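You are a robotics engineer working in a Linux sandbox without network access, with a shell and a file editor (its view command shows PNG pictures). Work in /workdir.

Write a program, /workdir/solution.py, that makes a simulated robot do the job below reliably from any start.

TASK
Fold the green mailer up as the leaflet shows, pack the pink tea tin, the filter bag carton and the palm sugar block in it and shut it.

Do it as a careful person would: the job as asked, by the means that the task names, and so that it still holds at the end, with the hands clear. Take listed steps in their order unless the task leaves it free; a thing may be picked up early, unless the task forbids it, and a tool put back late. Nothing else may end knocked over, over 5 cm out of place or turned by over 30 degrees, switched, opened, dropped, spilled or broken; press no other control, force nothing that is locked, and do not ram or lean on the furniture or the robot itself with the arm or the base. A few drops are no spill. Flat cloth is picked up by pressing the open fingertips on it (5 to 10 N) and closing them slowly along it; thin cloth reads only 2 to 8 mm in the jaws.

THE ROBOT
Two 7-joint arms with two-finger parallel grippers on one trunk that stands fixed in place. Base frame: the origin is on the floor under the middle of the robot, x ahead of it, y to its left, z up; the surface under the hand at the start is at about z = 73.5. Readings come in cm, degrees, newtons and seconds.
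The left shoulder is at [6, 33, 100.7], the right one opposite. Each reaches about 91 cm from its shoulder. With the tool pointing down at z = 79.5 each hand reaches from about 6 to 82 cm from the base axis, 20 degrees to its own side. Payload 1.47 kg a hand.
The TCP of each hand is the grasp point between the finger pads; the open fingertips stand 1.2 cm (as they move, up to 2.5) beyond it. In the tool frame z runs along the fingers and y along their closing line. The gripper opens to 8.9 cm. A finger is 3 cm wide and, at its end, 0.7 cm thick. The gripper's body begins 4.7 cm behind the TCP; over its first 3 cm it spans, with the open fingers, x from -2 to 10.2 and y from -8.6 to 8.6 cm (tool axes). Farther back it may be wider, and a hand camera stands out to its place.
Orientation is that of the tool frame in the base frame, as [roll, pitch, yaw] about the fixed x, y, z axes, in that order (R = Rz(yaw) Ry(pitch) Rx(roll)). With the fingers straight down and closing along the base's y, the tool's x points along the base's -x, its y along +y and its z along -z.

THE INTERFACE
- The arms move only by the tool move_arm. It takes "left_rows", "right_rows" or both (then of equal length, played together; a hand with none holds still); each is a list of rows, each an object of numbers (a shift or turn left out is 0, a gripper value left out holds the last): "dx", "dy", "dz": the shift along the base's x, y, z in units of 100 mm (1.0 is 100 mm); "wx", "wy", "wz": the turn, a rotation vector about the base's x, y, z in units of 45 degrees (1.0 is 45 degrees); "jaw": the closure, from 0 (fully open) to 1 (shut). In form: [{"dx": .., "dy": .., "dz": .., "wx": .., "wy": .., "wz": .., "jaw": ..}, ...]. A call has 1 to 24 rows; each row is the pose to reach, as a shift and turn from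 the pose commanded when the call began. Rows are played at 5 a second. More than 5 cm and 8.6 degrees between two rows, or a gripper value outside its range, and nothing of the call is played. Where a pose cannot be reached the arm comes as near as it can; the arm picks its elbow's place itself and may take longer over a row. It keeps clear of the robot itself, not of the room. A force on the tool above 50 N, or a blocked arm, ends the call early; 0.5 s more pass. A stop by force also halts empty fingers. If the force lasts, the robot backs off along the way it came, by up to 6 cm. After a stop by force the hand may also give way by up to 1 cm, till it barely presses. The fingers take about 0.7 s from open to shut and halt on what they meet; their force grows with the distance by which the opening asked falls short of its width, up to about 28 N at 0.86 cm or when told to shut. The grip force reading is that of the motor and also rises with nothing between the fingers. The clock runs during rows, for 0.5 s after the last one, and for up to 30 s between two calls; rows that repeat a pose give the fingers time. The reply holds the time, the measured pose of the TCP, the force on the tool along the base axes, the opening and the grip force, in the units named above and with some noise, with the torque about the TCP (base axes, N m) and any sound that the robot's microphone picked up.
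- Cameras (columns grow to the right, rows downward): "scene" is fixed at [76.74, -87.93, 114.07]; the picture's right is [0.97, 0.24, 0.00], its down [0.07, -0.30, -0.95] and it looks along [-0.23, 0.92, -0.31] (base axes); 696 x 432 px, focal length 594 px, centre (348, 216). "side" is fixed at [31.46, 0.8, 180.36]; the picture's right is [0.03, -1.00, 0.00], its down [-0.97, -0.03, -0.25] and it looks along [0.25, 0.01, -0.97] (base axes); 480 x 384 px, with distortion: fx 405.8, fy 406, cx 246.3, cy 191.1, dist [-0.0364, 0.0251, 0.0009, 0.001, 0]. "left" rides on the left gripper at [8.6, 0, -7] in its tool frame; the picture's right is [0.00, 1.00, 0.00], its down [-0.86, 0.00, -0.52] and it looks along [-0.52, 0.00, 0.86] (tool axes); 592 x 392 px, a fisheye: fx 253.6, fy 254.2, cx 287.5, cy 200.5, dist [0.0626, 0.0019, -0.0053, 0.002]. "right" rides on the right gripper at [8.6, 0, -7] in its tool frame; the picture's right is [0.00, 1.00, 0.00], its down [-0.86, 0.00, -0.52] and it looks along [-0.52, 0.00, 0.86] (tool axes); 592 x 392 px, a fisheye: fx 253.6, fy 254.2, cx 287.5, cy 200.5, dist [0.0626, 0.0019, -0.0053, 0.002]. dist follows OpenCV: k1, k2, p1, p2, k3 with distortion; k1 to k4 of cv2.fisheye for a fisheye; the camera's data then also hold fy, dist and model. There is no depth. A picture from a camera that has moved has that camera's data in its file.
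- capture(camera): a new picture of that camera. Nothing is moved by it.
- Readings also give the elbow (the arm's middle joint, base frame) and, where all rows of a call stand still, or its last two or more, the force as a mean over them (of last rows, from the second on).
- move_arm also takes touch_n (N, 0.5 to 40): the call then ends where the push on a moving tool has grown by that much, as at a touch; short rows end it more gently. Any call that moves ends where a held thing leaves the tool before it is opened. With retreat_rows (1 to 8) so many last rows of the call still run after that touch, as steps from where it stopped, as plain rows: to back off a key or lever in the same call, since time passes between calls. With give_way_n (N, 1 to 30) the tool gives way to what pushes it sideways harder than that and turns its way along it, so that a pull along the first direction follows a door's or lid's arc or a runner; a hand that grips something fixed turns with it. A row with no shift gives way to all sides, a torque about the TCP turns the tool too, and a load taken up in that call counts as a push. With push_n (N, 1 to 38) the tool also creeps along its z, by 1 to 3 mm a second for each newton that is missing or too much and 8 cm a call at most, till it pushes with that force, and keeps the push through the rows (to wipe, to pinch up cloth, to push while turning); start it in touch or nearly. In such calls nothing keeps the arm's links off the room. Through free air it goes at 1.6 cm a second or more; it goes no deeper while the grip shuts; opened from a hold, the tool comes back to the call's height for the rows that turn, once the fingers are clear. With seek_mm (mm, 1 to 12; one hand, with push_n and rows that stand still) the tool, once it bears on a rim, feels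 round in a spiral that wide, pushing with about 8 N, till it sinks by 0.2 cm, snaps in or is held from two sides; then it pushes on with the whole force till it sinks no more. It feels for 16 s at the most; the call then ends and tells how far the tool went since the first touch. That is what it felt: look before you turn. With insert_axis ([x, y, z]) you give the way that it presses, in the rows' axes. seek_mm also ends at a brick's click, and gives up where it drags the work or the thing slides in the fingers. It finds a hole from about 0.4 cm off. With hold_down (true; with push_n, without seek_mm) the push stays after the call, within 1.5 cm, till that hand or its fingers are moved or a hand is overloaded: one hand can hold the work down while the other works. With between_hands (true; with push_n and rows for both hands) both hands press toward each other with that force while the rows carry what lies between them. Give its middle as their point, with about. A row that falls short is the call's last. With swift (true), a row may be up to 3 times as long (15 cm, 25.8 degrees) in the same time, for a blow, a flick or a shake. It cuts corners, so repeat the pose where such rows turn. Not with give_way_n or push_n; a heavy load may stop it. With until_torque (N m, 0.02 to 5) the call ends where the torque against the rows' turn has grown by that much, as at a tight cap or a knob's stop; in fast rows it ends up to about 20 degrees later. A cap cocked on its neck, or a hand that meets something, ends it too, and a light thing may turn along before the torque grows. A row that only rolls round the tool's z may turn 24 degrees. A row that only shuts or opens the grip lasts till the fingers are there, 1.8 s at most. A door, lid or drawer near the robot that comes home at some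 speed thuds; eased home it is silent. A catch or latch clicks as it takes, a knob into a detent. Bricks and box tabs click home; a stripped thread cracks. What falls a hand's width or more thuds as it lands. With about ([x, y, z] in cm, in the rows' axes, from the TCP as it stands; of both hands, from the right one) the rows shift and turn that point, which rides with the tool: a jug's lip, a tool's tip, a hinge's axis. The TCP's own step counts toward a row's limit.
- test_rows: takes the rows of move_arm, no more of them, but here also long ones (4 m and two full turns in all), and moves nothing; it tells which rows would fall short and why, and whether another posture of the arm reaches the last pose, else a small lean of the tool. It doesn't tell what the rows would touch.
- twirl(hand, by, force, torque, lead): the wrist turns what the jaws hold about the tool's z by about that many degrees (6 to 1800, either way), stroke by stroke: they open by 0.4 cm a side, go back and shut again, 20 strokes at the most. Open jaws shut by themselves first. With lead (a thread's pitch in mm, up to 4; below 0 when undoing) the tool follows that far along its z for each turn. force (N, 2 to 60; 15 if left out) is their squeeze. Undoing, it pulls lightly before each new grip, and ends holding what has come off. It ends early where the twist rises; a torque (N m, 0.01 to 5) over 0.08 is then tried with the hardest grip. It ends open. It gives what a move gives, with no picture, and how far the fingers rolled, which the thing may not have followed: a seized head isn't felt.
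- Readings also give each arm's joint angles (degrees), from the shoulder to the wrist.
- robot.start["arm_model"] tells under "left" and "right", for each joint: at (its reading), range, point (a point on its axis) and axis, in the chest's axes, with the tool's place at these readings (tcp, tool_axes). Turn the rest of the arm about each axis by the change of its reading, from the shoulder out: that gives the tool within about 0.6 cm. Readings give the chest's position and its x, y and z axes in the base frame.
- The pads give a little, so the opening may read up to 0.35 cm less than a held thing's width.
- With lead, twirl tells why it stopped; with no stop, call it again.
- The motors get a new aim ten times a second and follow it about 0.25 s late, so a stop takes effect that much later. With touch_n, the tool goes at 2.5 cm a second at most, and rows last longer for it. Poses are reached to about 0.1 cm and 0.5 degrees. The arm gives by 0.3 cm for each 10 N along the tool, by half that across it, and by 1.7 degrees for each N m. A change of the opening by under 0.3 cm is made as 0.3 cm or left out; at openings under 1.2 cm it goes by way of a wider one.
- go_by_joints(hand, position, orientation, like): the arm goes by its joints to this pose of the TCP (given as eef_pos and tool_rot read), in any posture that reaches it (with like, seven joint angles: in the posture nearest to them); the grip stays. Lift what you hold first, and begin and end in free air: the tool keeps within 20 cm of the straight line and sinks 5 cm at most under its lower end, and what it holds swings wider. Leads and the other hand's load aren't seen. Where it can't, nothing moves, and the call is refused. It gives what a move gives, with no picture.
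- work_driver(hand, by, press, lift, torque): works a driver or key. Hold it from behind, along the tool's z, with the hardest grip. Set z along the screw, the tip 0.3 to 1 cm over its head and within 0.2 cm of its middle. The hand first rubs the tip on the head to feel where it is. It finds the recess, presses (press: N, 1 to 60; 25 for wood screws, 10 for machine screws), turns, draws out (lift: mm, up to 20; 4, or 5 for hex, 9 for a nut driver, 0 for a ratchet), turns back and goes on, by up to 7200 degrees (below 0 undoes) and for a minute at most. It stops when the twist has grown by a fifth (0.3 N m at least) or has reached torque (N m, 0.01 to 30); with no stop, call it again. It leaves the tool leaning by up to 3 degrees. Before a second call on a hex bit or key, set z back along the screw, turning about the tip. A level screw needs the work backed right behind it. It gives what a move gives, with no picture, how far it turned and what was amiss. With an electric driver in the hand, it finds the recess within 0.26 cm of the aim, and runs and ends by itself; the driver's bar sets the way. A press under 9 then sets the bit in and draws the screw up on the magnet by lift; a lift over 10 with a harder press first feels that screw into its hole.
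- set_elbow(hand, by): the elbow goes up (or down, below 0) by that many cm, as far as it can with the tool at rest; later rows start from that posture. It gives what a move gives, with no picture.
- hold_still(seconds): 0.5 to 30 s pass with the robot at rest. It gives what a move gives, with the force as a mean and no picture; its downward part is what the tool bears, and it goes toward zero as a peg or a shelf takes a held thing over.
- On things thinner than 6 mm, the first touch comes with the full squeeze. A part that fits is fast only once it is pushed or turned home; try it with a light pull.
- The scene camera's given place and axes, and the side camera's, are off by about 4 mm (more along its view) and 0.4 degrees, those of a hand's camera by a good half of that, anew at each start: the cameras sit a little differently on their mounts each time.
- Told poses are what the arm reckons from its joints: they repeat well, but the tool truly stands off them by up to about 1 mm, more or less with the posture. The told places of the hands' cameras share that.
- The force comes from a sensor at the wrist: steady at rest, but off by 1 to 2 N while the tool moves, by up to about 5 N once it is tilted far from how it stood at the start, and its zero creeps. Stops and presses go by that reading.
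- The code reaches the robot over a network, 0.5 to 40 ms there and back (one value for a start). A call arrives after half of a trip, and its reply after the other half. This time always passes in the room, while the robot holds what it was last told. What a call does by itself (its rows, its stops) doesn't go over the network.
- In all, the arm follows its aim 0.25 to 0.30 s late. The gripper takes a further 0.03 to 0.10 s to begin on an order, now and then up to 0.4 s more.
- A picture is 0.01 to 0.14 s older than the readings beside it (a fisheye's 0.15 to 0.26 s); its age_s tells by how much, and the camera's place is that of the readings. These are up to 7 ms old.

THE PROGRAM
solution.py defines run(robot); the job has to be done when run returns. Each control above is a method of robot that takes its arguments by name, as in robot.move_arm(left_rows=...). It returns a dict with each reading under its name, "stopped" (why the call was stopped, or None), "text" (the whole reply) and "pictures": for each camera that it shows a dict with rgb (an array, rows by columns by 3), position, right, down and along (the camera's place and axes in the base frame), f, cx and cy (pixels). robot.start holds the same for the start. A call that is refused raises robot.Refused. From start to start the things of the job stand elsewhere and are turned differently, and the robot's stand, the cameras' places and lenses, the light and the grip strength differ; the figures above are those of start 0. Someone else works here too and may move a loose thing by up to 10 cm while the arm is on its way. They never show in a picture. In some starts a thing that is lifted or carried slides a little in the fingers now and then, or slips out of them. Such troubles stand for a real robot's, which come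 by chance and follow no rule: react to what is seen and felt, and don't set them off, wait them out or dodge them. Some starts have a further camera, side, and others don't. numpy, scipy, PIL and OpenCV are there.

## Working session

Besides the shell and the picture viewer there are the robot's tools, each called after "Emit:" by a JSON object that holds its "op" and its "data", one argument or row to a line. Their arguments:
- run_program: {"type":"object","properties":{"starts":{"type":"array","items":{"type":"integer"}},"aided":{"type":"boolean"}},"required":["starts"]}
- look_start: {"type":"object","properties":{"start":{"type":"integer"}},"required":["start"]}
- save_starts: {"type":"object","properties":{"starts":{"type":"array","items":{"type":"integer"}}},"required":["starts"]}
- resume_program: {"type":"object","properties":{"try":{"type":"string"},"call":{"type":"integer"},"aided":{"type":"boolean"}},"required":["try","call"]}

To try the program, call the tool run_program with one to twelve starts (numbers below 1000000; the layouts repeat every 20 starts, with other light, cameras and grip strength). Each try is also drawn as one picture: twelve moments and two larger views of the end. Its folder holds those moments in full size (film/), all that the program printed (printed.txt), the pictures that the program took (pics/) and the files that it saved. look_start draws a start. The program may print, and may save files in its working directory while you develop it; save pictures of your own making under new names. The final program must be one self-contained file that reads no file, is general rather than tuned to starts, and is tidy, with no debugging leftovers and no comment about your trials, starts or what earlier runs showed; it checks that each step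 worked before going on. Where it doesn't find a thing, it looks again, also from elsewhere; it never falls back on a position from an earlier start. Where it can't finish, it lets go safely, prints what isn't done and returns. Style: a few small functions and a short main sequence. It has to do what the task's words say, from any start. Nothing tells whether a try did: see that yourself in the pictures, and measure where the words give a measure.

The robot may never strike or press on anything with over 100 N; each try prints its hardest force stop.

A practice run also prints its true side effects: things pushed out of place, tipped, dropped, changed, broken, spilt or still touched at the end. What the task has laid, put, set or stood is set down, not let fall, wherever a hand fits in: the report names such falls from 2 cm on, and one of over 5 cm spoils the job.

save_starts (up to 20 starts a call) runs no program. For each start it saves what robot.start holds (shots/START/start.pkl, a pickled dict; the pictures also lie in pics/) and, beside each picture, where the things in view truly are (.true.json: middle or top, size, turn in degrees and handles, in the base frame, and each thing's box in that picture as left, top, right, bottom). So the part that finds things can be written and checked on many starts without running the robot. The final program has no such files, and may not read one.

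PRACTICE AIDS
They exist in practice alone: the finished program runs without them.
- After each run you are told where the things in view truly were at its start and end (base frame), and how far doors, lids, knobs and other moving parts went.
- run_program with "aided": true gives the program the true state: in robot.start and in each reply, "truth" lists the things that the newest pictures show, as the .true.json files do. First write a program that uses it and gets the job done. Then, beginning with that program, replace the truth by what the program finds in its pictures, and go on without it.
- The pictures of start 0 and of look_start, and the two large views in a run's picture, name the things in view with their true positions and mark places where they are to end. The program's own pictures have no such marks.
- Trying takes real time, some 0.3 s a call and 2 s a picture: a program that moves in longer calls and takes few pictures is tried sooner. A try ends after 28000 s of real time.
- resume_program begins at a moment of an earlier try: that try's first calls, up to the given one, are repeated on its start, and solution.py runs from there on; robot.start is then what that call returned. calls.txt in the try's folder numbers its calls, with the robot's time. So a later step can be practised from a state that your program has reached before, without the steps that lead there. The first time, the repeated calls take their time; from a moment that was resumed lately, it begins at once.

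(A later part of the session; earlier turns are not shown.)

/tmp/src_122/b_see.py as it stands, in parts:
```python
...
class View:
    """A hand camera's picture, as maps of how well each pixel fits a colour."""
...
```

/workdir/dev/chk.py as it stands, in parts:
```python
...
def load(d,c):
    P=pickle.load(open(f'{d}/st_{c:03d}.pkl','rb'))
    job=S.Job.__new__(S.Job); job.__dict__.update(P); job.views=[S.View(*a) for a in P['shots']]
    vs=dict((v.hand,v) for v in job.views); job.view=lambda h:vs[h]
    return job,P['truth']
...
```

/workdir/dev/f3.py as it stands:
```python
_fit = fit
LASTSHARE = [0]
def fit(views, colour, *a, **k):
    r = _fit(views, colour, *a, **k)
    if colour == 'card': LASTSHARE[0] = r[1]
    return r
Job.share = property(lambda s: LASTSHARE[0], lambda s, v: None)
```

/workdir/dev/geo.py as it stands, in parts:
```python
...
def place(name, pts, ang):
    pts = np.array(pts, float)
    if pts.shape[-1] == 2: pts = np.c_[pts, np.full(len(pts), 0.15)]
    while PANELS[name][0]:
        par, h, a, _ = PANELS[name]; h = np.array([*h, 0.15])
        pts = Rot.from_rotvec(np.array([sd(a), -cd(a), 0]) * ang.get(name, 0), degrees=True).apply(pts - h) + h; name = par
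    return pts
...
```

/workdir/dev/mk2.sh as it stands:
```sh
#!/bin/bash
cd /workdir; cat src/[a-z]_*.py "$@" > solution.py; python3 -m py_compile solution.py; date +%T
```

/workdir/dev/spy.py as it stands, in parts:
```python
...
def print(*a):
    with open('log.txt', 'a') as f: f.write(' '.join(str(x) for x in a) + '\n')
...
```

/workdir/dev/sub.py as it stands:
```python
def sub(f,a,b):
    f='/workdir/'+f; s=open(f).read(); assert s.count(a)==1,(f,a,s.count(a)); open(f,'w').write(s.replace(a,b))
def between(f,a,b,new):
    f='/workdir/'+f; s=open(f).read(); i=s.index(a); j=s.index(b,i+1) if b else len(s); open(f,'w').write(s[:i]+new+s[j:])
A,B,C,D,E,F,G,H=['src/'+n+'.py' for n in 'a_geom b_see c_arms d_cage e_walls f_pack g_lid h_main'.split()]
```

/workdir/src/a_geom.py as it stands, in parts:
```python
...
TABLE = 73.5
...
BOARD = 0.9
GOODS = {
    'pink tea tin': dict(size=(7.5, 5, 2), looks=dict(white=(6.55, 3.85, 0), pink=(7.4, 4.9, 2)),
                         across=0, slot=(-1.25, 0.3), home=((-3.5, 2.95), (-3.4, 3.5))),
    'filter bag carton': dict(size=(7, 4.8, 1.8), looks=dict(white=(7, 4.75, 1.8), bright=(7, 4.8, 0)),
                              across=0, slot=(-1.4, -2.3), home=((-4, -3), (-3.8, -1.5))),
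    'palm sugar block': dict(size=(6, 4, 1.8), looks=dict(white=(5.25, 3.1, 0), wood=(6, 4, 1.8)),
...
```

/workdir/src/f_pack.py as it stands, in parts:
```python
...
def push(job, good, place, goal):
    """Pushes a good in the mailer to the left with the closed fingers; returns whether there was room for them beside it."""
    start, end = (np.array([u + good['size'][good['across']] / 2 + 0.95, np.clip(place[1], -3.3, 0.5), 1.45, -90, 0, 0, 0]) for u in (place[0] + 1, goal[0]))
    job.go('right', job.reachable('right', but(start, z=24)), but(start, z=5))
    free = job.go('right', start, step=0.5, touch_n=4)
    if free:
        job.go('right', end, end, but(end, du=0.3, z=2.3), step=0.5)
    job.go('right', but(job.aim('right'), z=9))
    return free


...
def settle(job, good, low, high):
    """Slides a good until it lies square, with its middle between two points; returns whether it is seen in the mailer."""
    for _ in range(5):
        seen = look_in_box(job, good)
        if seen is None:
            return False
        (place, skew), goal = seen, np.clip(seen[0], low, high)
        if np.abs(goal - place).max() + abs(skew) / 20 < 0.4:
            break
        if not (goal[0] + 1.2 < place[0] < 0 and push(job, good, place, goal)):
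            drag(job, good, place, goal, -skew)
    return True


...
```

```bash
cd /workdir; cat src/b_see.py | sed -n '/def match_good/,$p' | head -70; ls runs/124_start213 | tr '\n' ' ' | cut -c1-900; ls runs/124_start213/pics | tail -5; cat dev/seq.py; ls dev | tr '\n' ' '
```

```text
def match_good(view, mounts, good, colour, around, reach):
    """How well a good is matched by one of its colours, within reach of a frame and at that frame's height; and where."""
    (*sides, depth), height, cell, found = good['looks'][colour], good['size'][2], 0.2, []
    pixels = view.pixels(plan_grid(around, reach + 5, cell, around[3] + height), mounts[view.hand])
    plan, pink = np.nan_to_num(sample(getattr(view, colour), pixels)), sample(view.pink, pixels)
    for yaw in range(0, 180, 6):
        outside = (np.abs(turned(plan_grid((0, 0), 5, cell, 0), -yaw)) - np.divide(sides, 2)).max(-1)
        inside, rim, band = (np.float32(zone / zone.sum()) for zone in (outside < 0, np.abs(outside - 0.25) < 0.25, np.abs(outside) < 0.6))
        mean, square = (cv2.matchTemplate(image, (inside + rim) / 2, cv2.TM_CCORR) for image in (plan, plan ** 2))
        score = cv2.matchTemplate(plan, (inside - rim) / 2, cv2.TM_CCORR) / np.sqrt(square - mean ** 2 + 0.01)
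        edged_pink = (6 * cv2.matchTemplate(pink, band, cv2.TM_CCORR) - 1).clip(0, 1)
        _, best, _, at = cv2.minMaxLoc(score - np.abs(edged_pink - ('pink' in good['looks'])) / 2)
        found.append((best, *(around[:2] + np.array(at) * cell - reach), yaw, around[3]))
    outline = dense(np.array([(1, 1), (-1, 1), (-1, -1), (1, -1)]) * sides / 2, 0.3)
    faces = [np.c_[outline, np.full(len(outline), z)] for z in {height, height - depth}]
    now, share = fit([view], colour, lambda now, eye: [placed(face, now['frame']) for face in faces],
                     {**mounts, 'frame': np.array(max(found)[1:])}, {'frame': np.array([1, 1, 10, 0.3])}, reaches=(6, 4, 3, 3))
    return max(found)[0] + share, np.r_[now['frame'][:3], around[3]]


def find_good(view, mounts, good, around, reach, heights=(0, BOARD, BOARD + 2), least=1.42):
    """The frame of a good that lies within reach of a point, at one of the heights over the table, or None."""
    for colour in good['looks']:
        score, frame = max((match_good(view, mounts, good, colour, np.r_[around[:2], 0, TABLE + z], reach) for z in heights), key=lambda match: match[0])
        if score > least:
            return frame
calls.txt film film.png log.txt pics printed.txt solution.py st_004.pkl st_009.pkl st_018.pkl st_023.pkl st_031.pkl st_045.pkl st_050.pkl st_054.pkl st_065.pkl st_073.pkl st_077.pkl st_080.pkl st_083.pkl st_095.pkl st_103.pkl st_107.pkl st_111.pkl st_119.pkl st_122.pkl st_125.pkl st_137.pkl st_150.pkl st_155.pkl st_158.pkl st_161.pkl st_171.pkl st_184.pkl st_189.pkl st_205.pkl st_208.pkl st_216.pkl st_224.pkl st_232.pkl st_237.pkl st_253.pkl st_256.pkl st_264.pkl st_272.pkl st_280.pkl st_288.pkl st_296.pkl st_301.pkl st_316.pkl st_319.pkl st_327.pkl st_332.pkl st_336.pkl st_339.pkl st_343.pkl st_348.pkl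 st_351.pkl st_354.pkl st_361.pkl st_362.pkl st_367.pkl st_370.pkl st_373.pkl st_380.pkl st_381.pkl st_386.pkl st_389.pkl st_392.pkl st_399.pkl st_402.pkl st_407.pkl st_410.pkl st_414.pkl st_428.pkl st_430.pkl st_433.pkl 
479_left.png
481_scene.json
481_scene.png
482_left.json
482_left.png
import json,glob,sys
d,a,b=sys.argv[1],int(sys.argv[2]),int(sys.argv[3]); o=[]
for f in sorted(glob.glob(f'/workdir/runs/{d}/pics/*.json')):
    p=json.load(open(f)); n=f.split('/')[-1][:-5]
    if a<=int(n[:3])<=b: o.append(f"{n[:5]}:{p['position'][0]:.0f},{p['position'][1]:.0f},{p['position'][2]:.0f}")
print(' '.join(o))
adapt.py base.py cam.py chk.py e1.py e10.py e11.py e12.py e13.py e14.py e15.py e16.py e17.py e18.py e19.py e2.py e20.py e3.py e4.py e5.py e6.py e7.py e8.py e9.py f1.py f2.py f3.py geo.py grect.py kin.py lay.py layouts.json lg.sh lgn.sh lib.py lib2.py mk.sh mk2.sh mock.py mont.py ov.py ov2.py p1.py p2.py p3.py p4.py p5.py pre_roll.py pv.py rect.py rooms.py s1.py s2.py s3.py sag.py seq.py spy.py steps.py steps_ok1.py sub.py t_drag.py t_hold.py t_look.py t_pre.py t_r103.py t_r103b.py t_r112.py t_r114.py t_r114b.py t_r118.py t_r129.py t_r130.py t_r212.py t_r216.py t_r218.py t_rlook.py t_shut.py v1.py v10.py v11.py v12.py v13.py v14.py v2.py v3.py v4.py v5.py v6.py v7.py v8.py v9.py 
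```

```bash
cd /workdir; cat src/b_see.py | sed -n '1,/def match_good/p'
```

```text
# ---------------------------------------------------------------- seeing

def table_colour(picture):
    """The colour in which a camera shows the grey table."""
    rgb = cv2.GaussianBlur(picture['rgb'].astype(np.float32), (0, 0), 0.8) + 4
    tint = np.log(rgb[..., 1:2] / rgb[..., ::2])
    dull = (np.abs(tint - 0.05).max(-1) < 0.2) & (rgb[..., 1] > 50)
    return np.median(rgb[dull & (np.abs(tint - np.median(tint[dull], 0)).max(-1) < 0.06)], 0)


class View:
    """A hand camera's picture, as maps of how well each pixel fits a colour."""

    def __init__(self, hand, picture, table, fingers):
        self.hand = hand
        self.eye = np.array(picture['position'], float)
        self.axes = np.array([picture['right'], picture['down'], picture['along']], float)
        self.focal, self.centre = np.array([picture['f'], picture['fy']]), np.array([picture['cx'], picture['cy']])
        self.lens = np.r_[picture['dist'][::-1], 1]
        red, green, blue = np.moveaxis((cv2.GaussianBlur(picture['rgb'].astype(np.float32), (0, 0), 0.8) + 4) / table, -1, 0)
        over_red, over_blue = np.log(green / red), np.log(green / blue)
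        rows, columns = (np.indices(red.shape) - self.centre[::-1, None, None]) / self.focal[0]
        hidden = (rows > 0.6) | (np.hypot(rows, columns) > 1.12)
        hidden |= filled([cv2.convexHull(self.pixels(finger, np.zeros(6)).astype(np.float32)) for finger in fingers], red.shape) > 0
        self.green = np.where(hidden, np.nan, np.minimum(over_red / 0.37, over_blue / 0.24).clip(0, 1))
        cut_edge = cv2.morphologyEx((over_blue / 0.24).clip(0, 1) * (green > 0.15), cv2.MORPH_TOPHAT, np.ones((11, 11)))
        self.card = np.maximum(self.green, np.minimum(cut_edge, cv2.dilate(np.nan_to_num(self.green), np.ones((11, 11)))))
        self.card = np.where(hidden, np.nan, cv2.morphologyEx(np.nan_to_num(self.card), cv2.MORPH_CLOSE, np.ones((3, 3))))
        self.cover = np.nan_to_num(self.green - 0.45)
        tint = np.maximum(np.maximum(over_blue, 0) + np.maximum(-over_red, 0), over_red - 0.2)
        self.white = np.where(hidden, np.nan, (0.5 * np.log(np.minimum(green, blue)) - 2 * tint).clip(-2, 1))
        self.bright = np.where(hidden, np.nan, np.log(green).clip(-2, 2))
        self.pink = np.minimum(-over_red / 0.6, -over_blue / 0.25).clip(0, 1)
        self.wood = np.minimum(-over_red / 0.2, (over_blue + 0.3 * over_red) / 0.15).clip(0, 1)
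        self.grey = np.minimum((green - 0.2) / 0.3, (0.25 - np.hypot(over_red, over_blue)) / 0.2).clip(0, 1)

    def pixels(self, points, mount):
        """Where points appear; mount is the shift and turn by which the camera sits off its told place."""
        ray = (points - self.eye) @ self.axes.T - mount[:3]
        ray = ray + np.cross(np.radians(mount[3:]), ray)
        aside = np.hypot(ray[..., 0], ray[..., 1]) + 1e-9
        angle = np.minimum(np.arctan2(aside, ray[..., 2]), 1.5)
        return self.centre + self.focal * ray[..., :2] * (angle * np.polyval(self.lens, angle ** 2) / aside)[..., None]


def sample(image, pixels, outside=0.0):
    return cv2.remap(image, pixels.astype(np.float32), None, cv2.INTER_LINEAR, borderValue=outside)


def filled(outlines, shape, fine=1):
    """The share of each pixel that lies within any of the outlines."""
    mask = np.zeros(np.multiply(shape, fine), np.uint8)
    for outline in outlines:
        cv2.fillPoly(mask, [np.round(((outline + 0.5) * fine - 0.5) * 16).astype(np.int32)], 255, shift=4)
    return cv2.resize(mask, shape[::-1], interpolation=cv2.INTER_AREA) / np.float32(255)


def plan_grid(centre, reach, cell, z):
    steps = np.arange(-reach, reach + cell / 2, cell)
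    return np.dstack([*np.meshgrid(centre[0] + steps, centre[1] + steps), np.full((len(steps),) * 2, z)])


def rough_frame(views, state, reach, yaws):
    """The frame within reach of the given one in which the mailer covers the most green."""
    frame, cell, half, found = state['frame'], 0.5, 50, []
    plans = [sample(view.cover, view.pixels(plan_grid(frame, half + reach, cell, frame[3]), state[view.hand]))
             for view in views]
    for yaw in frame[2] + np.array(yaws):
        score = 0
        for view, plan in zip(views, plans):
            shadows = [view.eye[:2] + (face - view.eye)[:, :2] * (view.eye[2] - frame[3]) / np.maximum(view.eye[2] - face[:, 2:], 1)
                       for face in mailer({**state, 'frame': [*frame[:2], yaw, frame[3]]}, view.eye)]
            score = score + cv2.matchTemplate(plan, filled([(s - frame[:2] + half) / cell for s in shadows], (201, 201)), cv2.TM_CCORR)
        _, best, _, at = cv2.minMaxLoc(score)
        found.append((best, *(frame[:2] + np.array(at) * cell - reach), yaw, frame[3]))
    return np.array(max(found)[1:])


def coverage(views, state):
    """How well the mailer's silhouette covers the green and spares the rest."""
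    return sum((view.cover * filled([view.pixels(face, state[view.hand]) for face in mailer(state, view.eye)], view.cover.shape)).sum()
               for view in views)


def outline_edges(image, outlines, reach):
    """For the visible points of the silhouette: their index, outward normal, weight, and how far out the colour ends (or nan)."""
    pixels, normal = np.vstack(outlines), np.vstack([outward(outline) for outline in outlines])
    spacing = np.linalg.norm(normal, axis=1) + 1e-9
    normal = normal / spacing[:, None]
    across = sample(filled(outlines, image.shape, 4) + 0 * image, pixels[:, None] + normal[:, None] * np.arange(-2.5, 3)[:, None], np.nan)
    drawn = across.sum(1) - 3
    index = np.flatnonzero((across[:, 0] - across[:, -1] > 0.9) & (drawn < 1))
    steps = np.arange(-reach - 2, reach + 2.1, 0.25)
    profile = sample(image, pixels[:, None] + normal[:, None] * steps[:, None], np.nan)[index]
    drop = np.nan_to_num(np.minimum(profile[:, :-16], profile[:, 4:-12]) - np.maximum(profile[:, 12:-4], profile[:, 16:]))
    slope = np.nan_to_num(profile[:, 5:-11] - profile[:, 11:-5]) * (drop > 0.25) * (1 - 0.3 * np.abs(steps[8:-8]) / reach)
    offset = np.where(slope.max(1) > 0.15, steps[8:-8][slope.argmax(1)] - drawn[index], np.nan)
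    return index, normal[index], np.minimum(spacing[index] / 5, 1), offset


def fit(views, colour, shape, state, spread, reaches=(14, 10, 7, 5, 3, 3, 3)):
    """Refines those entries of the state (frame, folds, camera mounts) whose spread is given, so that the shape meets the edges of the colour.

    Returns the new state and the share of the silhouette at which an edge is seen.
    """
    cuts = np.cumsum([np.size(s) for s in spread.values()])

    def changed(x):
        return {**state, **{key: state.get(key, 0) + (part * s).reshape(np.shape(s))
                            for (key, s), part in zip(spread.items(), np.split(x, cuts))}}

    def outlines(view, now):
        faces = shape(now, view.eye)
        return np.split(view.pixels(np.vstack(faces), now[view.hand]), np.cumsum([len(f) for f in faces])[:-1])

    x, unit = np.zeros(cuts[-1]), np.eye(cuts[-1])
    for reach in reaches:
        matrix, pull, hits, total = unit.copy(), -x, 0, 5
        for view in views:
            drawn = outlines(view, changed(x))
            index, normal, weight, offset = outline_edges(getattr(view, colour), drawn, reach)
            slopes = np.array([((np.vstack(outlines(view, changed(x + 0.01 * e))) - np.vstack(drawn))[index] * normal).sum(1) / 0.01 for e in unit])
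            weighted = slopes * np.nan_to_num(0.3 * weight / (1 + (3 * offset / reach) ** 2))
            matrix, pull = matrix + weighted @ slopes.T, pull + weighted @ np.nan_to_num(offset)
            hits, total = hits + weight @ (np.abs(offset) < 2.5), total + weight.sum()
        x = x + np.linalg.solve(matrix, pull)
    return changed(x), hits / total


def blobs(mask, grid, least):
    """The patches of at least that area in a plan, as (area, corners of the convex hull), largest first."""
    contours, _ = cv2.findContours(mask.astype(np.uint8), cv2.RETR_LIST, cv2.CHAIN_APPROX_SIMPLE)
    hulls = [grid[hull[:, 0, 1], hull[:, 0, 0], :2].astype(np.float32) for hull in map(cv2.convexHull, contours)]
    return sorted([(cv2.contourArea(hull), hull) for hull in hulls if cv2.contourArea(hull) >= least], key=lambda blob: -blob[0])


def map_table(views, state):
    """The x of the table's near edge and of the leaflet, the y at which the board ends, the board's middle and a free spot near it."""
    frame = state['frame']
    grid = plan_grid((60, 5), 55, 0.5, frame[3])
    x, y = grid[..., 0], grid[..., 1]
    plans = {name: np.max([cv2.blur(np.nan_to_num(sample(getattr(view, name), view.pixels(grid, state[view.hand]))), (3, 3)) for view in views], 0) > 0.6
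             for name in ('grey', 'green', 'wood')}
    bare = ((plans['grey'] | plans['green'] | plans['wood'])[np.abs(y[:, 0] - 10) < 35].mean(0) < 0.6) & (x[0] < frame[0])
    near = x[0, bare].max(initial=15)
    blank = filled([(face[:, :2] - grid[0, 0, :2]) / 0.5 for face in mailer(state, views[0].eye)], x.shape)
    pictures = blobs(plans['green'] & (cv2.dilate(blank, np.ones((9, 9))) == 0) & (x > frame[0]) & (y > -15), grid, 8)
    boards = blobs(plans['wood'] & (x > near) & (np.abs(y) < 45), grid, 80)
    if boards:
        far, board = min([hull[:, 0].min() - 3 for _, hull in pictures], default=110), boards[0][1]
        free = (plans['grey'] | plans['green']) & (filled([(board - grid[0, 0, :2]) / 0.5], x.shape) == 0) & (x > near) & (x < far) & (y < 0) & (y > -49)
        merit = cv2.distanceTransform(np.uint8(free), cv2.DIST_L2, 5).clip(0, 18) - 0.2 * np.hypot(x - 50, y + 20) - 20 * (x > 65)
        return dict(near=near, far=far, board=board[:, 1].max(), middle=np.array(cv2.minAreaRect(board)[0]), spare=grid[merit == merit.max()][0, :2])


def match_good(view, mounts, good, colour, around, reach):
```

```bash
cd /workdir; cat > dev/v15.py <<'E'
import sys,json,glob,pickle,numpy as np
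from PIL import Image
src=''.join(open(f).read() for f in sorted(glob.glob('/workdir/src/[a-z]_*.py')))
exec(src)
_m=match_good
for run in sys.argv[1:]:
    log=open(f'/workdir/runs/{run}/log.txt').read()
    n=int(re.search(r'#(\d+) good palm',log).group(1))
    sts=sorted(glob.glob(f'/workdir/runs/{run}/st_*.pkl')); st=[s for s in sts if int(s[-7:-4])<n][-1]
    S=pickle.load(open(st,'rb'))
    cands=[]
    for f in sorted(glob.glob(f'/workdir/runs/{run}/pics/*_right.json')):
        p=json.load(open(f)); 
        if p['position'][1]<-5 and p['position'][2]>105: cands.append((f,p))
    # the last board-high view is the one in which the sugar was sought
    out=[]
    for f,p in cands[-6:]:
        p['rgb']=np.array(Image.open(f[:-5]+'.png').convert('RGB'))
        v=View('right',p,S['greys']['right'],[])
        o=f.split('/')[-1][:3]+f" y{p['position'][1]:.0f}"
        for name,good in GOODS.items():
            o+=' '+name[:4]+':'+','.join(f"{max(_m(v,S['mounts'],good,c,np.r_[S['room']['middle'],0,TABLE+z],24)[0] for z in (0,BOARD,BOARD+2)):.2f}" for c in good['looks'])
        out.append(o)
    print(run,*out,sep='\n  ')
E
for s in 213 219 223 224; do python3 dev/v15.py 124_start$s > /tmp/v15_$s.txt 2>&1 & done; wait; cat /tmp/v15_*.txt
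```

```text
124_start213
  414 y-14 pink:0.23,-0.38 filt:0.41,0.93 palm:0.71,1.34
  417 y-14 pink:0.22,-0.36 filt:0.41,0.93 palm:0.71,1.36
  420 y-14 pink:0.22,-0.47 filt:0.41,0.93 palm:0.71,1.33
  427 y-15 pink:-0.08,-0.25 filt:0.41,0.84 palm:0.42,0.94
  455 y-9 pink:-0.08,-0.33 filt:0.41,1.02 palm:0.42,1.19
  477 y-7 pink:0.17,-0.33 filt:0.60,0.87 palm:0.41,0.96
124_start219
  366 y-17 pink:0.74,-0.43 filt:0.92,0.88 palm:1.72,1.19
  457 y-12 pink:0.26,-0.20 filt:0.56,0.88 palm:0.95,0.95
  460 y-12 pink:0.26,-0.24 filt:0.55,0.88 palm:0.95,0.95
  463 y-12 pink:0.25,-0.24 filt:0.55,0.89 palm:0.96,0.95
  471 y-12 pink:0.32,-0.20 filt:0.64,0.97 palm:0.96,0.71
  498 y-6 pink:0.33,-0.24 filt:0.59,0.95 palm:0.96,0.82
124_start223
  405 y-16 pink:-0.08,-0.48 filt:0.41,0.98 palm:0.43,1.08
  408 y-16 pink:-0.08,-0.47 filt:0.41,0.99 palm:0.43,1.08
  411 y-16 pink:-0.08,-0.47 filt:0.41,0.98 palm:0.43,1.08
  419 y-16 pink:-0.08,-0.24 filt:0.41,1.21 palm:0.64,1.43
  447 y-9 pink:0.18,-0.26 filt:0.61,0.73 palm:0.68,0.10
  468 y-7 pink:0.15,-0.22 filt:0.71,0.71 palm:0.67,0.08
124_start224
  433 y-13 pink:0.34,-0.19 filt:0.90,0.95 palm:0.86,1.13
  436 y-13 pink:0.35,-0.08 filt:0.91,0.96 palm:0.86,1.13
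  439 y-13 pink:0.33,-0.19 filt:0.90,0.96 palm:0.86,1.13
  446 y-13 pink:0.35,-0.16 filt:0.83,0.97 palm:0.92,1.04
  474 y-7 pink:0.49,-0.22 filt:1.11,1.03 palm:0.97,1.15
  494 y-5 pink:0.51,-0.19 filt:1.12,1.10 palm:0.87,1.17
```

```bash
cd /workdir; sed -i "s/if p\['position'\]\[1\]<-5 and p\['position'\]\[2\]>105:/if np.linalg.norm(np.array(p['position'][:2])-S['room']['middle'])<11 and p['position'][2]>105 and int(f.split('\/')[-1][:3])>170:/" dev/v15.py; for s in 213 219 223 224; do python3 dev/v15.py 124_start$s > /tmp/v15_$s.txt 2>&1 & done; wait; cat /tmp/v15_*.txt
```

```text
124_start213
  229 y-32 pink:1.75,1.10 filt:1.80,1.60 palm:1.72,1.29
  280 y-32 pink:0.61,-0.44 filt:1.81,1.56 palm:1.72,1.29
  348 y-32 pink:0.56,-0.43 filt:0.87,0.86 palm:1.73,1.30
124_start219
  244 y-17 pink:1.76,1.19 filt:1.80,1.68 palm:1.72,1.18
  294 y-17 pink:0.77,-0.45 filt:1.80,1.63 palm:1.72,1.20
  366 y-17 pink:0.74,-0.43 filt:0.92,0.88 palm:1.72,1.19
  457 y-12 pink:0.26,-0.20 filt:0.56,0.88 palm:0.95,0.95
  460 y-12 pink:0.26,-0.24 filt:0.55,0.88 palm:0.95,0.95
  463 y-12 pink:0.25,-0.24 filt:0.55,0.89 palm:0.96,0.95
124_start223
  214 y-35 pink:1.73,1.12 filt:1.81,1.67 palm:1.73,1.27
  265 y-34 pink:0.72,-0.35 filt:1.82,1.65 palm:1.74,1.28
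  308 y-34 pink:0.53,-0.41 filt:0.87,1.07 palm:1.74,1.28
  340 y-35 pink:0.23,-0.40 filt:0.67,1.07 palm:1.57,0.96
124_start224
  413 y-5 pink:0.46,-0.15 filt:1.16,1.12 palm:0.90,1.11
  416 y-5 pink:0.47,-0.14 filt:1.16,1.11 palm:0.91,1.11
  419 y-5 pink:0.47,-0.16 filt:1.16,1.15 palm:0.91,1.11
  446 y-13 pink:0.35,-0.16 filt:0.83,0.97 palm:0.92,1.04
  474 y-7 pink:0.49,-0.22 filt:1.11,1.03 palm:0.97,1.15
  494 y-5 pink:0.51,-0.19 filt:1.12,1.10 palm:0.87,1.17
```

```bash
cd /workdir; python3 - <<'E'
exec(open('dev/sub.py').read())
sub(F,"""    start, end = (np.array([u + good['size'][good['across']] / 2 + 0.95, np.clip(place[1], -3.3, 0.5), 1.45, -90, 0, 0, 0]) for u in (place[0] + 1, goal[0]))
""","""    beside = good['size'][good['across']] / 2 + 0.6
    start, end = (np.array([u + beside, np.clip(place[1], -3.3, 0.5), 1.45, -90, 0, 0, 0]) for u in (place[0] + 1.35, goal[0]))
""")
sub(F,"goal[0] + 1.2 < place[0] < 0","goal[0] + 0.4 < place[0] < 0")
sub(A,"home=((-4, -3), (-3.8, -1.5))","home=((-4, -3), (-3.7, -1.5))")
E
dev/mk2.sh dev/spy.py dev/f2.py dev/f3.py
```

```text
03:31:30
```

Emit:
{"op": "run_program", "data": {
  "starts": [213,219,224,206,210,215],
  "aided": true
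}}

```text
start 213: the program ran to its end; ended at 684 s after 409 calls; force stops 0; side effects: none; picture: runs/125_start213/film.png
truly, at the start (base frame, cm): green mailer middle [46.3, 15.0, 73.6], turned -79.0 degrees; pink tea tin middle [64.9, -21.4, 75.4], turned 125.0 degrees; green mailer inside top [46.7, 15.1, 73.8], turned -79.0 degrees; filter bag carton middle [57.1, -26.0, 75.3], turned 116.0 degrees; palm sugar block middle [49.4, -30.6, 75.3], turned 124.0 degrees; order board middle [57.1, -26.0, 73.9], turned 121.0 degrees; green mailer front wall middle [37.4, 13.4, 73.6], turned to 0.0 degrees (shut 90.0, open 0.0); green mailer right inner wall middle [49.8, -4.1, 73.6], turned to 0.0 degrees (shut 90.0, open 0.0); green mailer right front ear middle [39.6, 2.0, 73.6], turned to -0.0 degrees (shut 90.0, open 0.0); green mailer left front ear middle [35.4, 24.8, 73.6], turned to -0.0 degrees (shut 90.0, open 0.0); green mailer right wall top middle [49.2, -0.7, 73.6], turned to 0.0 degrees (shut 90.0, open 0.0); green mailer right outer wall middle [48.6, 2.7, 73.6], turned to -0.0 degrees (shut 90.0, open 0.0); green mailer left outer wall middle [44.0, 27.3, 73.6], turned to -0.0 degrees (shut 90.0, open 0.0); green mailer back wall middle [55.2, 16.7, 73.6], turned to -0.0 degrees (shut 90.0, open 0.0); green mailer left wall top middle [43.4, 30.7, 73.6], turned to 0.0 degrees (shut 90.0, open 0.0); green mailer right back ear middle [57.2, 5.2, 73.6], turned to 0.0 degrees (shut 90.0, open 0.0)
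truly, at the end (base frame, cm): green mailer middle [48.5, 15.4, 73.6], turned -90.0 degrees; pink tea tin middle [51.2, 19.2, 74.8], turned -90.0 degrees; green mailer inside top [48.9, 15.4, 73.8], turned -90.0 degrees; filter bag carton middle [46.2, 19.1, 74.7], turned -89.0 degrees; palm sugar block middle [47.0, 12.2, 74.7], turned -179.0 degrees; green mailer right wall top middle [48.6, 6.4, 79.9], turned to 90.8 degrees (shut 90.0, open 0.0); green mailer left wall top middle [48.5, 24.4, 79.9], turned to 92.2 degrees (shut 90.0, open 0.0); green mailer right lid wing middle [48.6, 7.2, 77.5], turned to 90.0 degrees (shut 90.0, open 0.0); green mailer left lid wing middle [48.5, 23.6, 77.5], turned to 90.3 degrees (shut 90.0, open 0.0); green mailer right outer wall middle [48.6, 6.0, 76.8], turned to 89.6 degrees (shut 90.0, open 0.0); green mailer right front ear middle [45.3, 6.4, 76.7], turned to 89.5 degrees (shut 90.0, open 0.0); green mailer right inner wall middle [48.6, 6.8, 76.8], turned to 88.6 degrees (shut 90.0, open 0.0); green mailer left outer wall middle [48.5, 24.7, 76.8], turned to 89.6 degrees (shut 90.0, open 0.0); green mailer left front ear middle [45.2, 24.4, 76.7], turned to 89.5 degrees (shut 90.0, open 0.0); green mailer left inner wall middle [48.5, 24.0, 76.8], turned to 87.2 degrees (shut 90.0, open 0.0); green mailer lid middle [48.6, 15.4, 79.8], turned to 90.4 degrees (shut 90.0, open 0.0)
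truly, parts that move: green mailer front wall turns from 90 (shut) to 0 (open) degrees: 0 at the start, 0 to 152.7 on the way, 89.4 at the end; green mailer right inner wall turns from 90 (shut) to 0 (open) degrees: 0 at the start, 0 to 110.7 on the way, 88.6 at the end; green mailer right front ear turns from 90 (shut) to 0 (open) degrees: -0 at the start, -50.8 to 154.6 on the way, 89.5 at the end; green mailer left front ear turns from 90 (shut) to 0 (open) degrees: -0 at the start, -50.8 to 151.7 on the way, 89.5 at the end; green mailer right wall top turns from 90 (shut) to 0 (open) degrees: 0 at the start, 0 to 97.9 on the way, 90.8 at the end; green mailer right outer wall turns from 90 (shut) to 0 (open) degrees: -0 at the start, -0 to 90.4 on the way, 89.6 at the end; green mailer left outer wall turns from 90 (shut) to 0 (open) degrees: -0 at the start, -0.4 to 90.4 on the way, 89.6 at the end; green mailer back wall turns from 90 (shut) to 0 (open) degrees: -0 at the start, -0 to 153.3 on the way, 90.9 at the end

start 219: the program ran to its end; ended at 754 s after 459 calls; force stops 1, the hardest at 50 N; side effects: none; picture: runs/125_start219/film.png
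truly, at the start (base frame, cm): green mailer middle [41.4, 22.1, 73.6], turned -40.0 degrees; pink tea tin middle [62.0, -19.5, 75.4], turned -13.0 degrees; green mailer inside top [41.7, 22.4, 73.8], turned -40.0 degrees; filter bag carton middle [64.7, -10.9, 75.3], turned -22.0 degrees; palm sugar block middle [67.3, -2.3, 75.3], turned -14.0 degrees; green mailer back wall middle [47.3, 29.0, 73.6], turned to -0.0 degrees (shut 90.0, open 0.0); green mailer right back ear middle [56.1, 21.5, 73.6], turned to 0.0 degrees (shut 90.0, open 0.0); green mailer lid middle [53.0, 35.8, 73.6], turned to -0.0 degrees (shut 90.0, open 0.0); green mailer right outer wall middle [51.0, 14.1, 73.6], turned to -0.0 degrees (shut 90.0, open 0.0); green mailer left back ear middle [38.2, 36.4, 73.6], turned to 0.0 degrees (shut 90.0, open 0.0); green mailer front wall middle [35.7, 15.2, 73.6], turned to 0.0 degrees (shut 90.0, open 0.0); green mailer left outer wall middle [31.8, 30.1, 73.6], turned to -0.0 degrees (shut 90.0, open 0.0); green mailer right lid wing middle [61.1, 29.1, 73.6], turned to 0.0 degrees (shut 90.0, open 0.0); green mailer right wall top middle [53.7, 11.8, 73.6], turned to 0.0 degrees (shut 90.0, open 0.0); green mailer left lid wing middle [44.9, 42.7, 73.6], turned to 0.0 degrees (shut 90.0, open 0.0); order board middle [64.7, -10.9, 73.9], turned -17.0 degrees
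truly, at the end (base frame, cm): green mailer middle [48.8, 17.3, 73.6], turned -89.0 degrees; pink tea tin middle [51.5, 20.6, 74.8], turned 92.0 degrees; green mailer inside top [49.2, 17.3, 73.8], turned -89.0 degrees; filter bag carton middle [46.5, 20.8, 74.7], turned 92.0 degrees; palm sugar block middle [47.2, 14.1, 74.7], turned -179.0 degrees; green mailer right wall top middle [49.0, 8.2, 80.0], turned to 87.9 degrees (shut 90.0, open 0.0); green mailer left wall top middle [48.7, 26.3, 79.9], turned to 92.8 degrees (shut 90.0, open 0.0); green mailer right lid wing middle [49.0, 9.0, 77.4], turned to 89.0 degrees (shut 90.0, open 0.0); green mailer left lid wing middle [48.7, 25.5, 77.4], turned to 89.0 degrees (shut 90.0, open 0.0); green mailer right front ear middle [45.7, 8.2, 76.7], turned to 89.5 degrees (shut 90.0, open 0.0); green mailer right outer wall middle [49.0, 7.9, 76.8], turned to 89.6 degrees (shut 90.0, open 0.0); green mailer left outer wall middle [48.7, 26.6, 76.8], turned to 89.6 degrees (shut 90.0, open 0.0); green mailer right inner wall middle [49.0, 8.6, 76.9], turned to 91.5 degrees (shut 90.0, open 0.0); green mailer left front ear middle [45.4, 26.2, 76.7], turned to 89.5 degrees (shut 90.0, open 0.0); green mailer left inner wall middle [48.7, 25.9, 76.8], turned to 86.5 degrees (shut 90.0, open 0.0); green mailer lid middle [48.9, 17.3, 79.8], turned to 90.6 degrees (shut 90.0, open 0.0)
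truly, parts that move: green mailer back wall turns from 90 (shut) to 0 (open) degrees: -0 at the start, -0 to 153.4 on the way, 91.1 at the end; green mailer right back ear turns from 90 (shut) to 0 (open) degrees: 0 at the start, -49.2 to 160.8 on the way, 89.5 at the end; green mailer lid turns from 90 (shut) to 0 (open) degrees: -0 at the start, -26 to 90.6 on the way, 90.6 at the end; green mailer right outer wall turns from 90 (shut) to 0 (open) degrees: -0 at the start, -0 to 90.4 on the way, 89.6 at the end; green mailer left back ear turns from 90 (shut) to 0 (open) degrees: 0 at the start, -49.2 to 154.8 on the way, 89.5 at the end; green mailer front wall turns from 90 (shut) to 0 (open) degrees: 0 at the start, 0 to 150.7 on the way, 89.2 at the end; green mailer left outer wall turns from 90 (shut) to 0 (open) degrees: -0 at the start, -0 to 90.4 on the way, 89.6 at the end; green mailer right lid wing turns from 90 (shut) to 0 (open) degrees: 0 at the start, -1.9 to 148.4 on the way, 89 at the end

start 224: the program ran to its end; ended at 723 s after 434 calls; force stops 0; side effects: none; picture: runs/125_start224/film.png
truly, at the start (base frame, cm): green mailer middle [42.5, 24.2, 73.6], turned -121.0 degrees; pink tea tin middle [34.9, -12.1, 75.4], turned -83.0 degrees; green mailer inside top [42.8, 24.0, 73.8], turned -121.0 degrees; filter bag carton middle [43.9, -11.7, 75.3], turned -92.0 degrees; palm sugar block middle [52.9, -11.3, 75.3], turned -84.0 degrees; green mailer left back ear middle [56.1, 29.6, 73.6], turned to 0.0 degrees (shut 90.0, open 0.0); green mailer left wall top middle [50.7, 37.9, 73.6], turned to 0.0 degrees (shut 90.0, open 0.0); green mailer left outer wall middle [48.9, 35.0, 73.6], turned to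 -0.0 degrees (shut 90.0, open 0.0); green mailer left inner wall middle [52.5, 40.9, 73.6], turned to 0.0 degrees (shut 90.0, open 0.0); green mailer left lid wing middle [63.3, 24.0, 73.6], turned to 0.0 degrees (shut 90.0, open 0.0); order board middle [43.9, -11.7, 73.9], turned -87.0 degrees; green mailer back wall middle [50.2, 19.6, 73.6], turned to -0.0 degrees (shut 90.0, open 0.0); green mailer left front ear middle [40.8, 38.8, 73.6], turned to -0.0 degrees (shut 90.0, open 0.0); green mailer lid middle [57.9, 15.0, 73.6], turned to -0.0 degrees (shut 90.0, open 0.0); green mailer front wall middle [34.8, 28.9, 73.6], turned to 0.0 degrees (shut 90.0, open 0.0); green mailer tuck flap middle [65.2, 10.6, 73.6], turned to -0.0 degrees (shut 90.0, open 0.0)
truly, at the end (base frame, cm): green mailer middle [48.6, 17.1, 73.6], turned -90.0 degrees; pink tea tin middle [51.3, 20.6, 74.8], turned 90.0 degrees; green mailer inside top [49.0, 17.1, 73.8], turned -90.0 degrees; filter bag carton middle [46.3, 20.8, 74.7], turned -90.0 degrees; palm sugar block middle [47.2, 14.3, 74.7], turned -179.0 degrees; green mailer right wall top middle [48.6, 8.1, 80.0], turned to 90.2 degrees (shut 90.0, open 0.0); green mailer left wall top middle [48.7, 26.2, 79.9], turned to 91.9 degrees (shut 90.0, open 0.0); green mailer right lid wing middle [48.6, 8.9, 77.5], turned to 89.1 degrees (shut 90.0, open 0.0); green mailer left lid wing middle [48.7, 25.4, 77.5], turned to 89.3 degrees (shut 90.0, open 0.0); green mailer right outer wall middle [48.6, 7.8, 76.8], turned to 89.6 degrees (shut 90.0, open 0.0); green mailer right front ear middle [45.3, 8.1, 76.7], turned to 89.5 degrees (shut 90.0, open 0.0); green mailer right inner wall middle [48.6, 8.5, 76.8], turned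 to 89.1 degrees (shut 90.0, open 0.0); green mailer left outer wall middle [48.7, 26.5, 76.8], turned to 89.6 degrees (shut 90.0, open 0.0); green mailer left front ear middle [45.3, 26.2, 76.7], turned to 89.5 degrees (shut 90.0, open 0.0); green mailer left inner wall middle [48.7, 25.8, 76.8], turned to 87.5 degrees (shut 90.0, open 0.0); green mailer lid middle [48.6, 17.1, 79.8], turned to 90.1 degrees (shut 90.0, open 0.0)
truly, parts that move: green mailer left back ear turns from 90 (shut) to 0 (open) degrees: 0 at the start, -52 to 158.3 on the way, 89.5 at the end; green mailer left wall top turns from 90 (shut) to 0 (open) degrees: 0 at the start, -0.6 to 98.9 on the way, 91.9 at the end; green mailer left outer wall turns from 90 (shut) to 0 (open) degrees: -0 at the start, -0 to 90.4 on the way, 89.6 at the end; green mailer left inner wall turns from 90 (shut) to 0 (open) degrees: 0 at the start, 0 to 109.2 on the way, 87.5 at the end; green mailer left lid wing turns from 90 (shut) to 0 (open) degrees: 0 at the start, 0 to 155 on the way, 89.3 at the end; green mailer back wall turns from 90 (shut) to 0 (open) degrees: -0 at the start, -0 to 154.2 on the way, 91.1 at the end; green mailer left front ear turns from 90 (shut) to 0 (open) degrees: -0 at the start, -49.8 to 150 on the way, 89.5 at the end; green mailer lid turns from 90 (shut) to 0 (open) degrees: -0 at the start, -26.9 to 90.1 on the way, 90.1 at the end

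start 206: the program ran to its end; ended at 747 s after 440 calls; force stops 0; side effects: none; picture: runs/125_start206/film.png
truly, at the start (base frame, cm): green mailer middle [64.3, 13.6, 73.6], turned 10.0 degrees; pink tea tin middle [67.3, -7.5, 75.4], turned 124.0 degrees; green mailer inside top [64.2, 14.0, 73.8], turned 10.0 degrees; filter bag carton middle [59.5, -12.0, 75.3], turned 115.0 degrees; palm sugar block middle [51.7, -16.5, 75.3], turned 123.0 degrees; green mailer left inner wall middle [45.2, 10.2, 73.6], turned to 0.0 degrees (shut 90.0, open 0.0); order board middle [59.5, -12.0, 73.9], turned 120.0 degrees; green mailer left wall top middle [48.6, 10.8, 73.6], turned to 0.0 degrees (shut 90.0, open 0.0); green mailer left outer wall middle [52.0, 11.4, 73.6], turned to -0.0 degrees (shut 90.0, open 0.0); green mailer left back ear middle [51.3, 20.4, 73.6], turned to 0.0 degrees (shut 90.0, open 0.0); green mailer left front ear middle [54.5, 2.8, 73.6], turned to -0.0 degrees (shut 90.0, open 0.0); green mailer left lid wing middle [50.8, 29.5, 73.6], turned to 0.0 degrees (shut 90.0, open 0.0); green mailer back wall middle [62.7, 22.6, 73.6], turned to -0.0 degrees (shut 90.0, open 0.0)
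truly, at the end (base frame, cm): green mailer middle [51.0, 14.8, 73.6], turned -91.0 degrees; pink tea tin middle [53.9, 18.4, 74.8], turned -91.0 degrees; green mailer inside top [51.4, 14.8, 73.8], turned -91.0 degrees; filter bag carton middle [48.7, 18.4, 74.7], turned -91.0 degrees; palm sugar block middle [49.5, 11.9, 74.7], turned 179.0 degrees; green mailer right wall top middle [50.8, 5.7, 79.9], turned to 90.8 degrees (shut 90.0, open 0.0); green mailer left wall top middle [51.1, 23.8, 80.0], turned to 90.4 degrees (shut 90.0, open 0.0); green mailer right lid wing middle [50.8, 6.6, 77.5], turned to 90.9 degrees (shut 90.0, open 0.0); green mailer left lid wing middle [51.2, 22.9, 77.5], turned to 91.2 degrees (shut 90.0, open 0.0); green mailer right outer wall middle [50.8, 5.4, 76.8], turned to 89.6 degrees (shut 90.0, open 0.0); green mailer left outer wall middle [51.2, 24.1, 76.8], turned to 89.6 degrees (shut 90.0, open 0.0); green mailer right front ear middle [47.5, 5.8, 76.7], turned to 89.5 degrees (shut 90.0, open 0.0); green mailer left front ear middle [47.8, 23.8, 76.7], turned to 89.5 degrees (shut 90.0, open 0.0); green mailer right inner wall middle [50.8, 6.1, 76.8], turned to 88.5 degrees (shut 90.0, open 0.0); green mailer left inner wall middle [51.1, 23.4, 76.8], turned to 88.9 degrees (shut 90.0, open 0.0); green mailer lid middle [51.0, 14.8, 79.8], turned to 90.6 degrees (shut 90.0, open 0.0)
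truly, parts that move: green mailer left inner wall turns from 90 (shut) to 0 (open) degrees: 0 at the start, 0 to 110.3 on the way, 88.9 at the end; green mailer left wall top turns from 90 (shut) to 0 (open) degrees: 0 at the start, -0.4 to 97.9 on the way, 90.4 at the end; green mailer left outer wall turns from 90 (shut) to 0 (open) degrees: -0 at the start, -0 to 90.4 on the way, 89.6 at the end; green mailer left back ear turns from 90 (shut) to 0 (open) degrees: 0 at the start, -50.6 to 157.4 on the way, 89.5 at the end; green mailer left front ear turns from 90 (shut) to 0 (open) degrees: -0 at the start, -51 to 146.3 on the way, 89.5 at the end; green mailer left lid wing turns from 90 (shut) to 0 (open) degrees: 0 at the start, 0 to 156.3 on the way, 91.2 at the end; green mailer back wall turns from 90 (shut) to 0 (open) degrees: -0 at the start, -0 to 153.8 on the way, 91 at the end; green mailer tuck flap turns from 90 (shut) to 0 (open) degrees: -0 at the start, -0 to 122.4 on the way, 89 at the end

start 210: the program ran to its end; ended at 781 s after 467 calls; force stops 0; side effects: none; picture: runs/125_start210/film.png
truly, at the start (base frame, cm): green mailer middle [44.9, 34.2, 73.6], turned -133.0 degrees; pink tea tin middle [61.7, -3.6, 75.4], turned 163.0 degrees; green mailer inside top [45.2, 34.0, 73.8], turned -133.0 degrees; filter bag carton middle [58.5, -12.0, 75.3], turned 154.0 degrees; palm sugar block middle [55.3, -20.5, 75.3], turned 162.0 degrees; green mailer back wall middle [51.6, 28.1, 73.6], turned to -0.0 degrees (shut 90.0, open 0.0); green mailer front wall middle [38.3, 40.4, 73.6], turned to 0.0 degrees (shut 90.0, open 0.0); green mailer right outer wall middle [36.5, 25.1, 73.6], turned to -0.0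 degrees (shut 90.0, open 0.0); green mailer left outer wall middle [53.4, 43.4, 73.6], turned to -0.0 degrees (shut 90.0, open 0.0); green mailer right back ear middle [43.6, 19.7, 73.6], turned to 0.0 degrees (shut 90.0, open 0.0); order board middle [58.5, -12.0, 73.9], turned 159.0 degrees; green mailer right front ear middle [30.5, 31.8, 73.6], turned to -0.0 degrees (shut 90.0, open 0.0); green mailer left back ear middle [59.4, 36.7, 73.6], turned to 0.0 degrees (shut 90.0, open 0.0); green mailer left front ear middle [46.3, 48.8, 73.6], turned to -0.0 degrees (shut 90.0, open 0.0); green mailer right wall top middle [34.1, 22.5, 73.6], turned to 0.0 degrees (shut 90.0, open 0.0); green mailer left wall top middle [55.8, 46.0, 73.6], turned to 0.0 degrees (shut 90.0, open 0.0)
truly, at the end (base frame, cm): green mailer middle [48.0, 17.5, 73.6], turned -91.0 degrees; pink tea tin middle [51.1, 21.2, 74.8], turned -90.0 degrees; green mailer inside top [48.4, 17.5, 73.8], turned -91.0 degrees; filter bag carton middle [45.6, 21.2, 74.7], turned 90.0 degrees; palm sugar block middle [46.5, 14.3, 74.7], turned -180.0 degrees; green mailer right wall top middle [47.9, 8.5, 79.9], turned to 92.3 degrees (shut 90.0, open 0.0); green mailer left wall top middle [48.1, 26.5, 79.9], turned to 92.7 degrees (shut 90.0, open 0.0); green mailer right lid wing middle [48.0, 9.2, 77.4], turned to 89.0 degrees (shut 90.0, open 0.0); green mailer left lid wing middle [48.2, 25.7, 77.4], turned to 90.7 degrees (shut 90.0, open 0.0); green mailer right outer wall middle [47.9, 8.1, 76.8], turned to 89.6 degrees (shut 90.0, open 0.0); green mailer right front ear middle [44.6, 8.5, 76.7], turned to 89.5 degrees (shut 90.0, open 0.0); green mailer left outer wall middle [48.1,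 26.8, 76.8], turned to 89.6 degrees (shut 90.0, open 0.0); green mailer left front ear middle [44.8, 26.5, 76.7], turned to 89.5 degrees (shut 90.0, open 0.0); green mailer right inner wall middle [47.9, 8.8, 76.8], turned to 87.0 degrees (shut 90.0, open 0.0); green mailer left inner wall middle [48.1, 26.1, 76.8], turned to 86.6 degrees (shut 90.0, open 0.0); green mailer lid middle [48.1, 17.5, 79.8], turned to 90.9 degrees (shut 90.0, open 0.0)
truly, parts that move: green mailer back wall turns from 90 (shut) to 0 (open) degrees: -0 at the start, -0 to 154.8 on the way, 91 at the end; green mailer front wall turns from 90 (shut) to 0 (open) degrees: 0 at the start, 0 to 152.2 on the way, 89.4 at the end; green mailer right outer wall turns from 90 (shut) to 0 (open) degrees: -0 at the start, -0 to 90.4 on the way, 89.6 at the end; green mailer left outer wall turns from 90 (shut) to 0 (open) degrees: -0 at the start, -0.6 to 90.4 on the way, 89.6 at the end; green mailer right back ear turns from 90 (shut) to 0 (open) degrees: 0 at the start, -54 to 159.4 on the way, 89.5 at the end; green mailer right front ear turns from 90 (shut) to 0 (open) degrees: -0 at the start, -48.8 to 149.7 on the way, 89.5 at the end; green mailer left back ear turns from 90 (shut) to 0 (open) degrees: 0 at the start, -54 to 158.7 on the way, 89.5 at the end; green mailer left front ear turns from 90 (shut) to 0 (open) degrees: -0 at the start, -48.8 to 150.1 on the way, 89.5 at the end

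start 215: the program ran to its end; ended at 739 s after 443 calls; force stops 0; side effects: none; picture: runs/125_start215/film.png
truly, at the start (base frame, cm): green mailer middle [40.8, 27.4, 73.6], turned -155.0 degrees; pink tea tin middle [64.4, -21.6, 75.4], turned 57.0 degrees; green mailer inside top [40.9, 27.0, 73.8], turned -155.0 degrees; filter bag carton middle [57.3, -16.1, 75.3], turned 48.0 degrees; palm sugar block middle [50.2, -10.7, 75.3], turned 56.0 degrees; order board middle [57.3, -16.1, 73.9], turned 53.0 degrees; green mailer tuck flap middle [51.9, 3.3, 73.6], turned to -0.0 degrees (shut 90.0, open 0.0); green mailer back wall middle [44.6, 19.1, 73.6], turned to -0.0 degrees (shut 90.0, open 0.0); green mailer right outer wall middle [29.4, 22.1, 73.6], turned to -0.0 degrees (shut 90.0, open 0.0); green mailer right lid wing middle [38.8, 6.6, 73.6], turned to 0.0 degrees (shut 90.0, open 0.0); green mailer right back ear middle [34.0, 14.4, 73.6], turned to 0.0 degrees (shut 90.0, open 0.0); green mailer front wall middle [37.0, 35.6, 73.6], turned to 0.0 degrees (shut 90.0, open 0.0); green mailer right wall top middle [26.3, 20.7, 73.6], turned to -0.0 degrees (shut 90.0, open 0.0); green mailer right front ear middle [26.5, 30.6, 73.6], turned to -0.0 degrees (shut 90.0, open 0.0); green mailer left outer wall middle [52.1, 32.6, 73.6], turned to -0.0 degrees (shut 90.0, open 0.0); green mailer left back ear middle [55.1, 24.1, 73.6], turned to 0.0 degrees (shut 90.0, open 0.0)
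truly, at the end (base frame, cm): green mailer middle [48.7, 17.1, 73.6], turned -91.0 degrees; pink tea tin middle [51.7, 20.7, 74.8], turned 89.0 degrees; green mailer inside top [49.1, 17.1, 73.8], turned -91.0 degrees; filter bag carton middle [46.6, 20.9, 74.7], turned 89.0 degrees; palm sugar block middle [47.3, 14.2, 74.7], turned 179.0 degrees; green mailer right wall top middle [48.5, 8.1, 79.9], turned to 90.7 degrees (shut 90.0, open 0.0); green mailer left wall top middle [49.0, 26.1, 80.0], turned to 88.4 degrees (shut 90.0, open 0.0); green mailer right lid wing middle [48.6, 8.9, 77.4], turned to 89.0 degrees (shut 90.0, open 0.0); green mailer left lid wing middle [49.0, 25.4, 77.4], turned to 89.1 degrees (shut 90.0, open 0.0); green mailer right outer wall middle [48.5, 7.8, 76.8], turned to 89.6 degrees (shut 90.0, open 0.0); green mailer left outer wall middle [49.0, 26.5, 76.8], turned to 89.6 degrees (shut 90.0, open 0.0); green mailer left front ear middle [45.6, 26.2, 76.7], turned to 89.5 degrees (shut 90.0, open 0.0); green mailer right inner wall middle [48.5, 8.5, 76.8], turned to 88.6 degrees (shut 90.0, open 0.0); green mailer left inner wall middle [49.0, 25.8, 76.9], turned to 90.9 degrees (shut 90.0, open 0.0); green mailer lid middle [48.8, 17.1, 79.7], turned to 91.0 degrees (shut 90.0, open 0.0); green mailer right back ear middle [51.7, 8.0, 76.6], turned to 89.5 degrees (shut 90.0, open 0.0)
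truly, parts that move: green mailer tuck flap turns from 90 (shut) to 0 (open) degrees: -0 at the start, -0 to 117.1 on the way, 88.6 at the end; green mailer back wall turns from 90 (shut) to 0 (open) degrees: -0 at the start, -0 to 153.9 on the way, 91.2 at the end; green mailer right outer wall turns from 90 (shut) to 0 (open) degrees: -0 at the start, -0 to 90.4 on the way, 89.6 at the end; green mailer right lid wing turns from 90 (shut) to 0 (open) degrees: 0 at the start, -1.6 to 151.5 on the way, 89 at the end; green mailer right back ear turns from 90 (shut) to 0 (open) degrees: 0 at the start, -50.9 to 160.6 on the way, 89.5 at the end; green mailer front wall turns from 90 (shut) to 0 (open) degrees: 0 at the start, 0 to 153.8 on the way, 89.2 at the end; green mailer right wall top turns from 90 (shut) to 0 (open) degrees: -0 at the start, -0 to 98 on the way, 90.7 at the end; green mailer right front ear turns from 90 (shut) to 0 (open) degrees: -0 at the start, -54.3 to 150.1 on the way, 89.5 at the end
```

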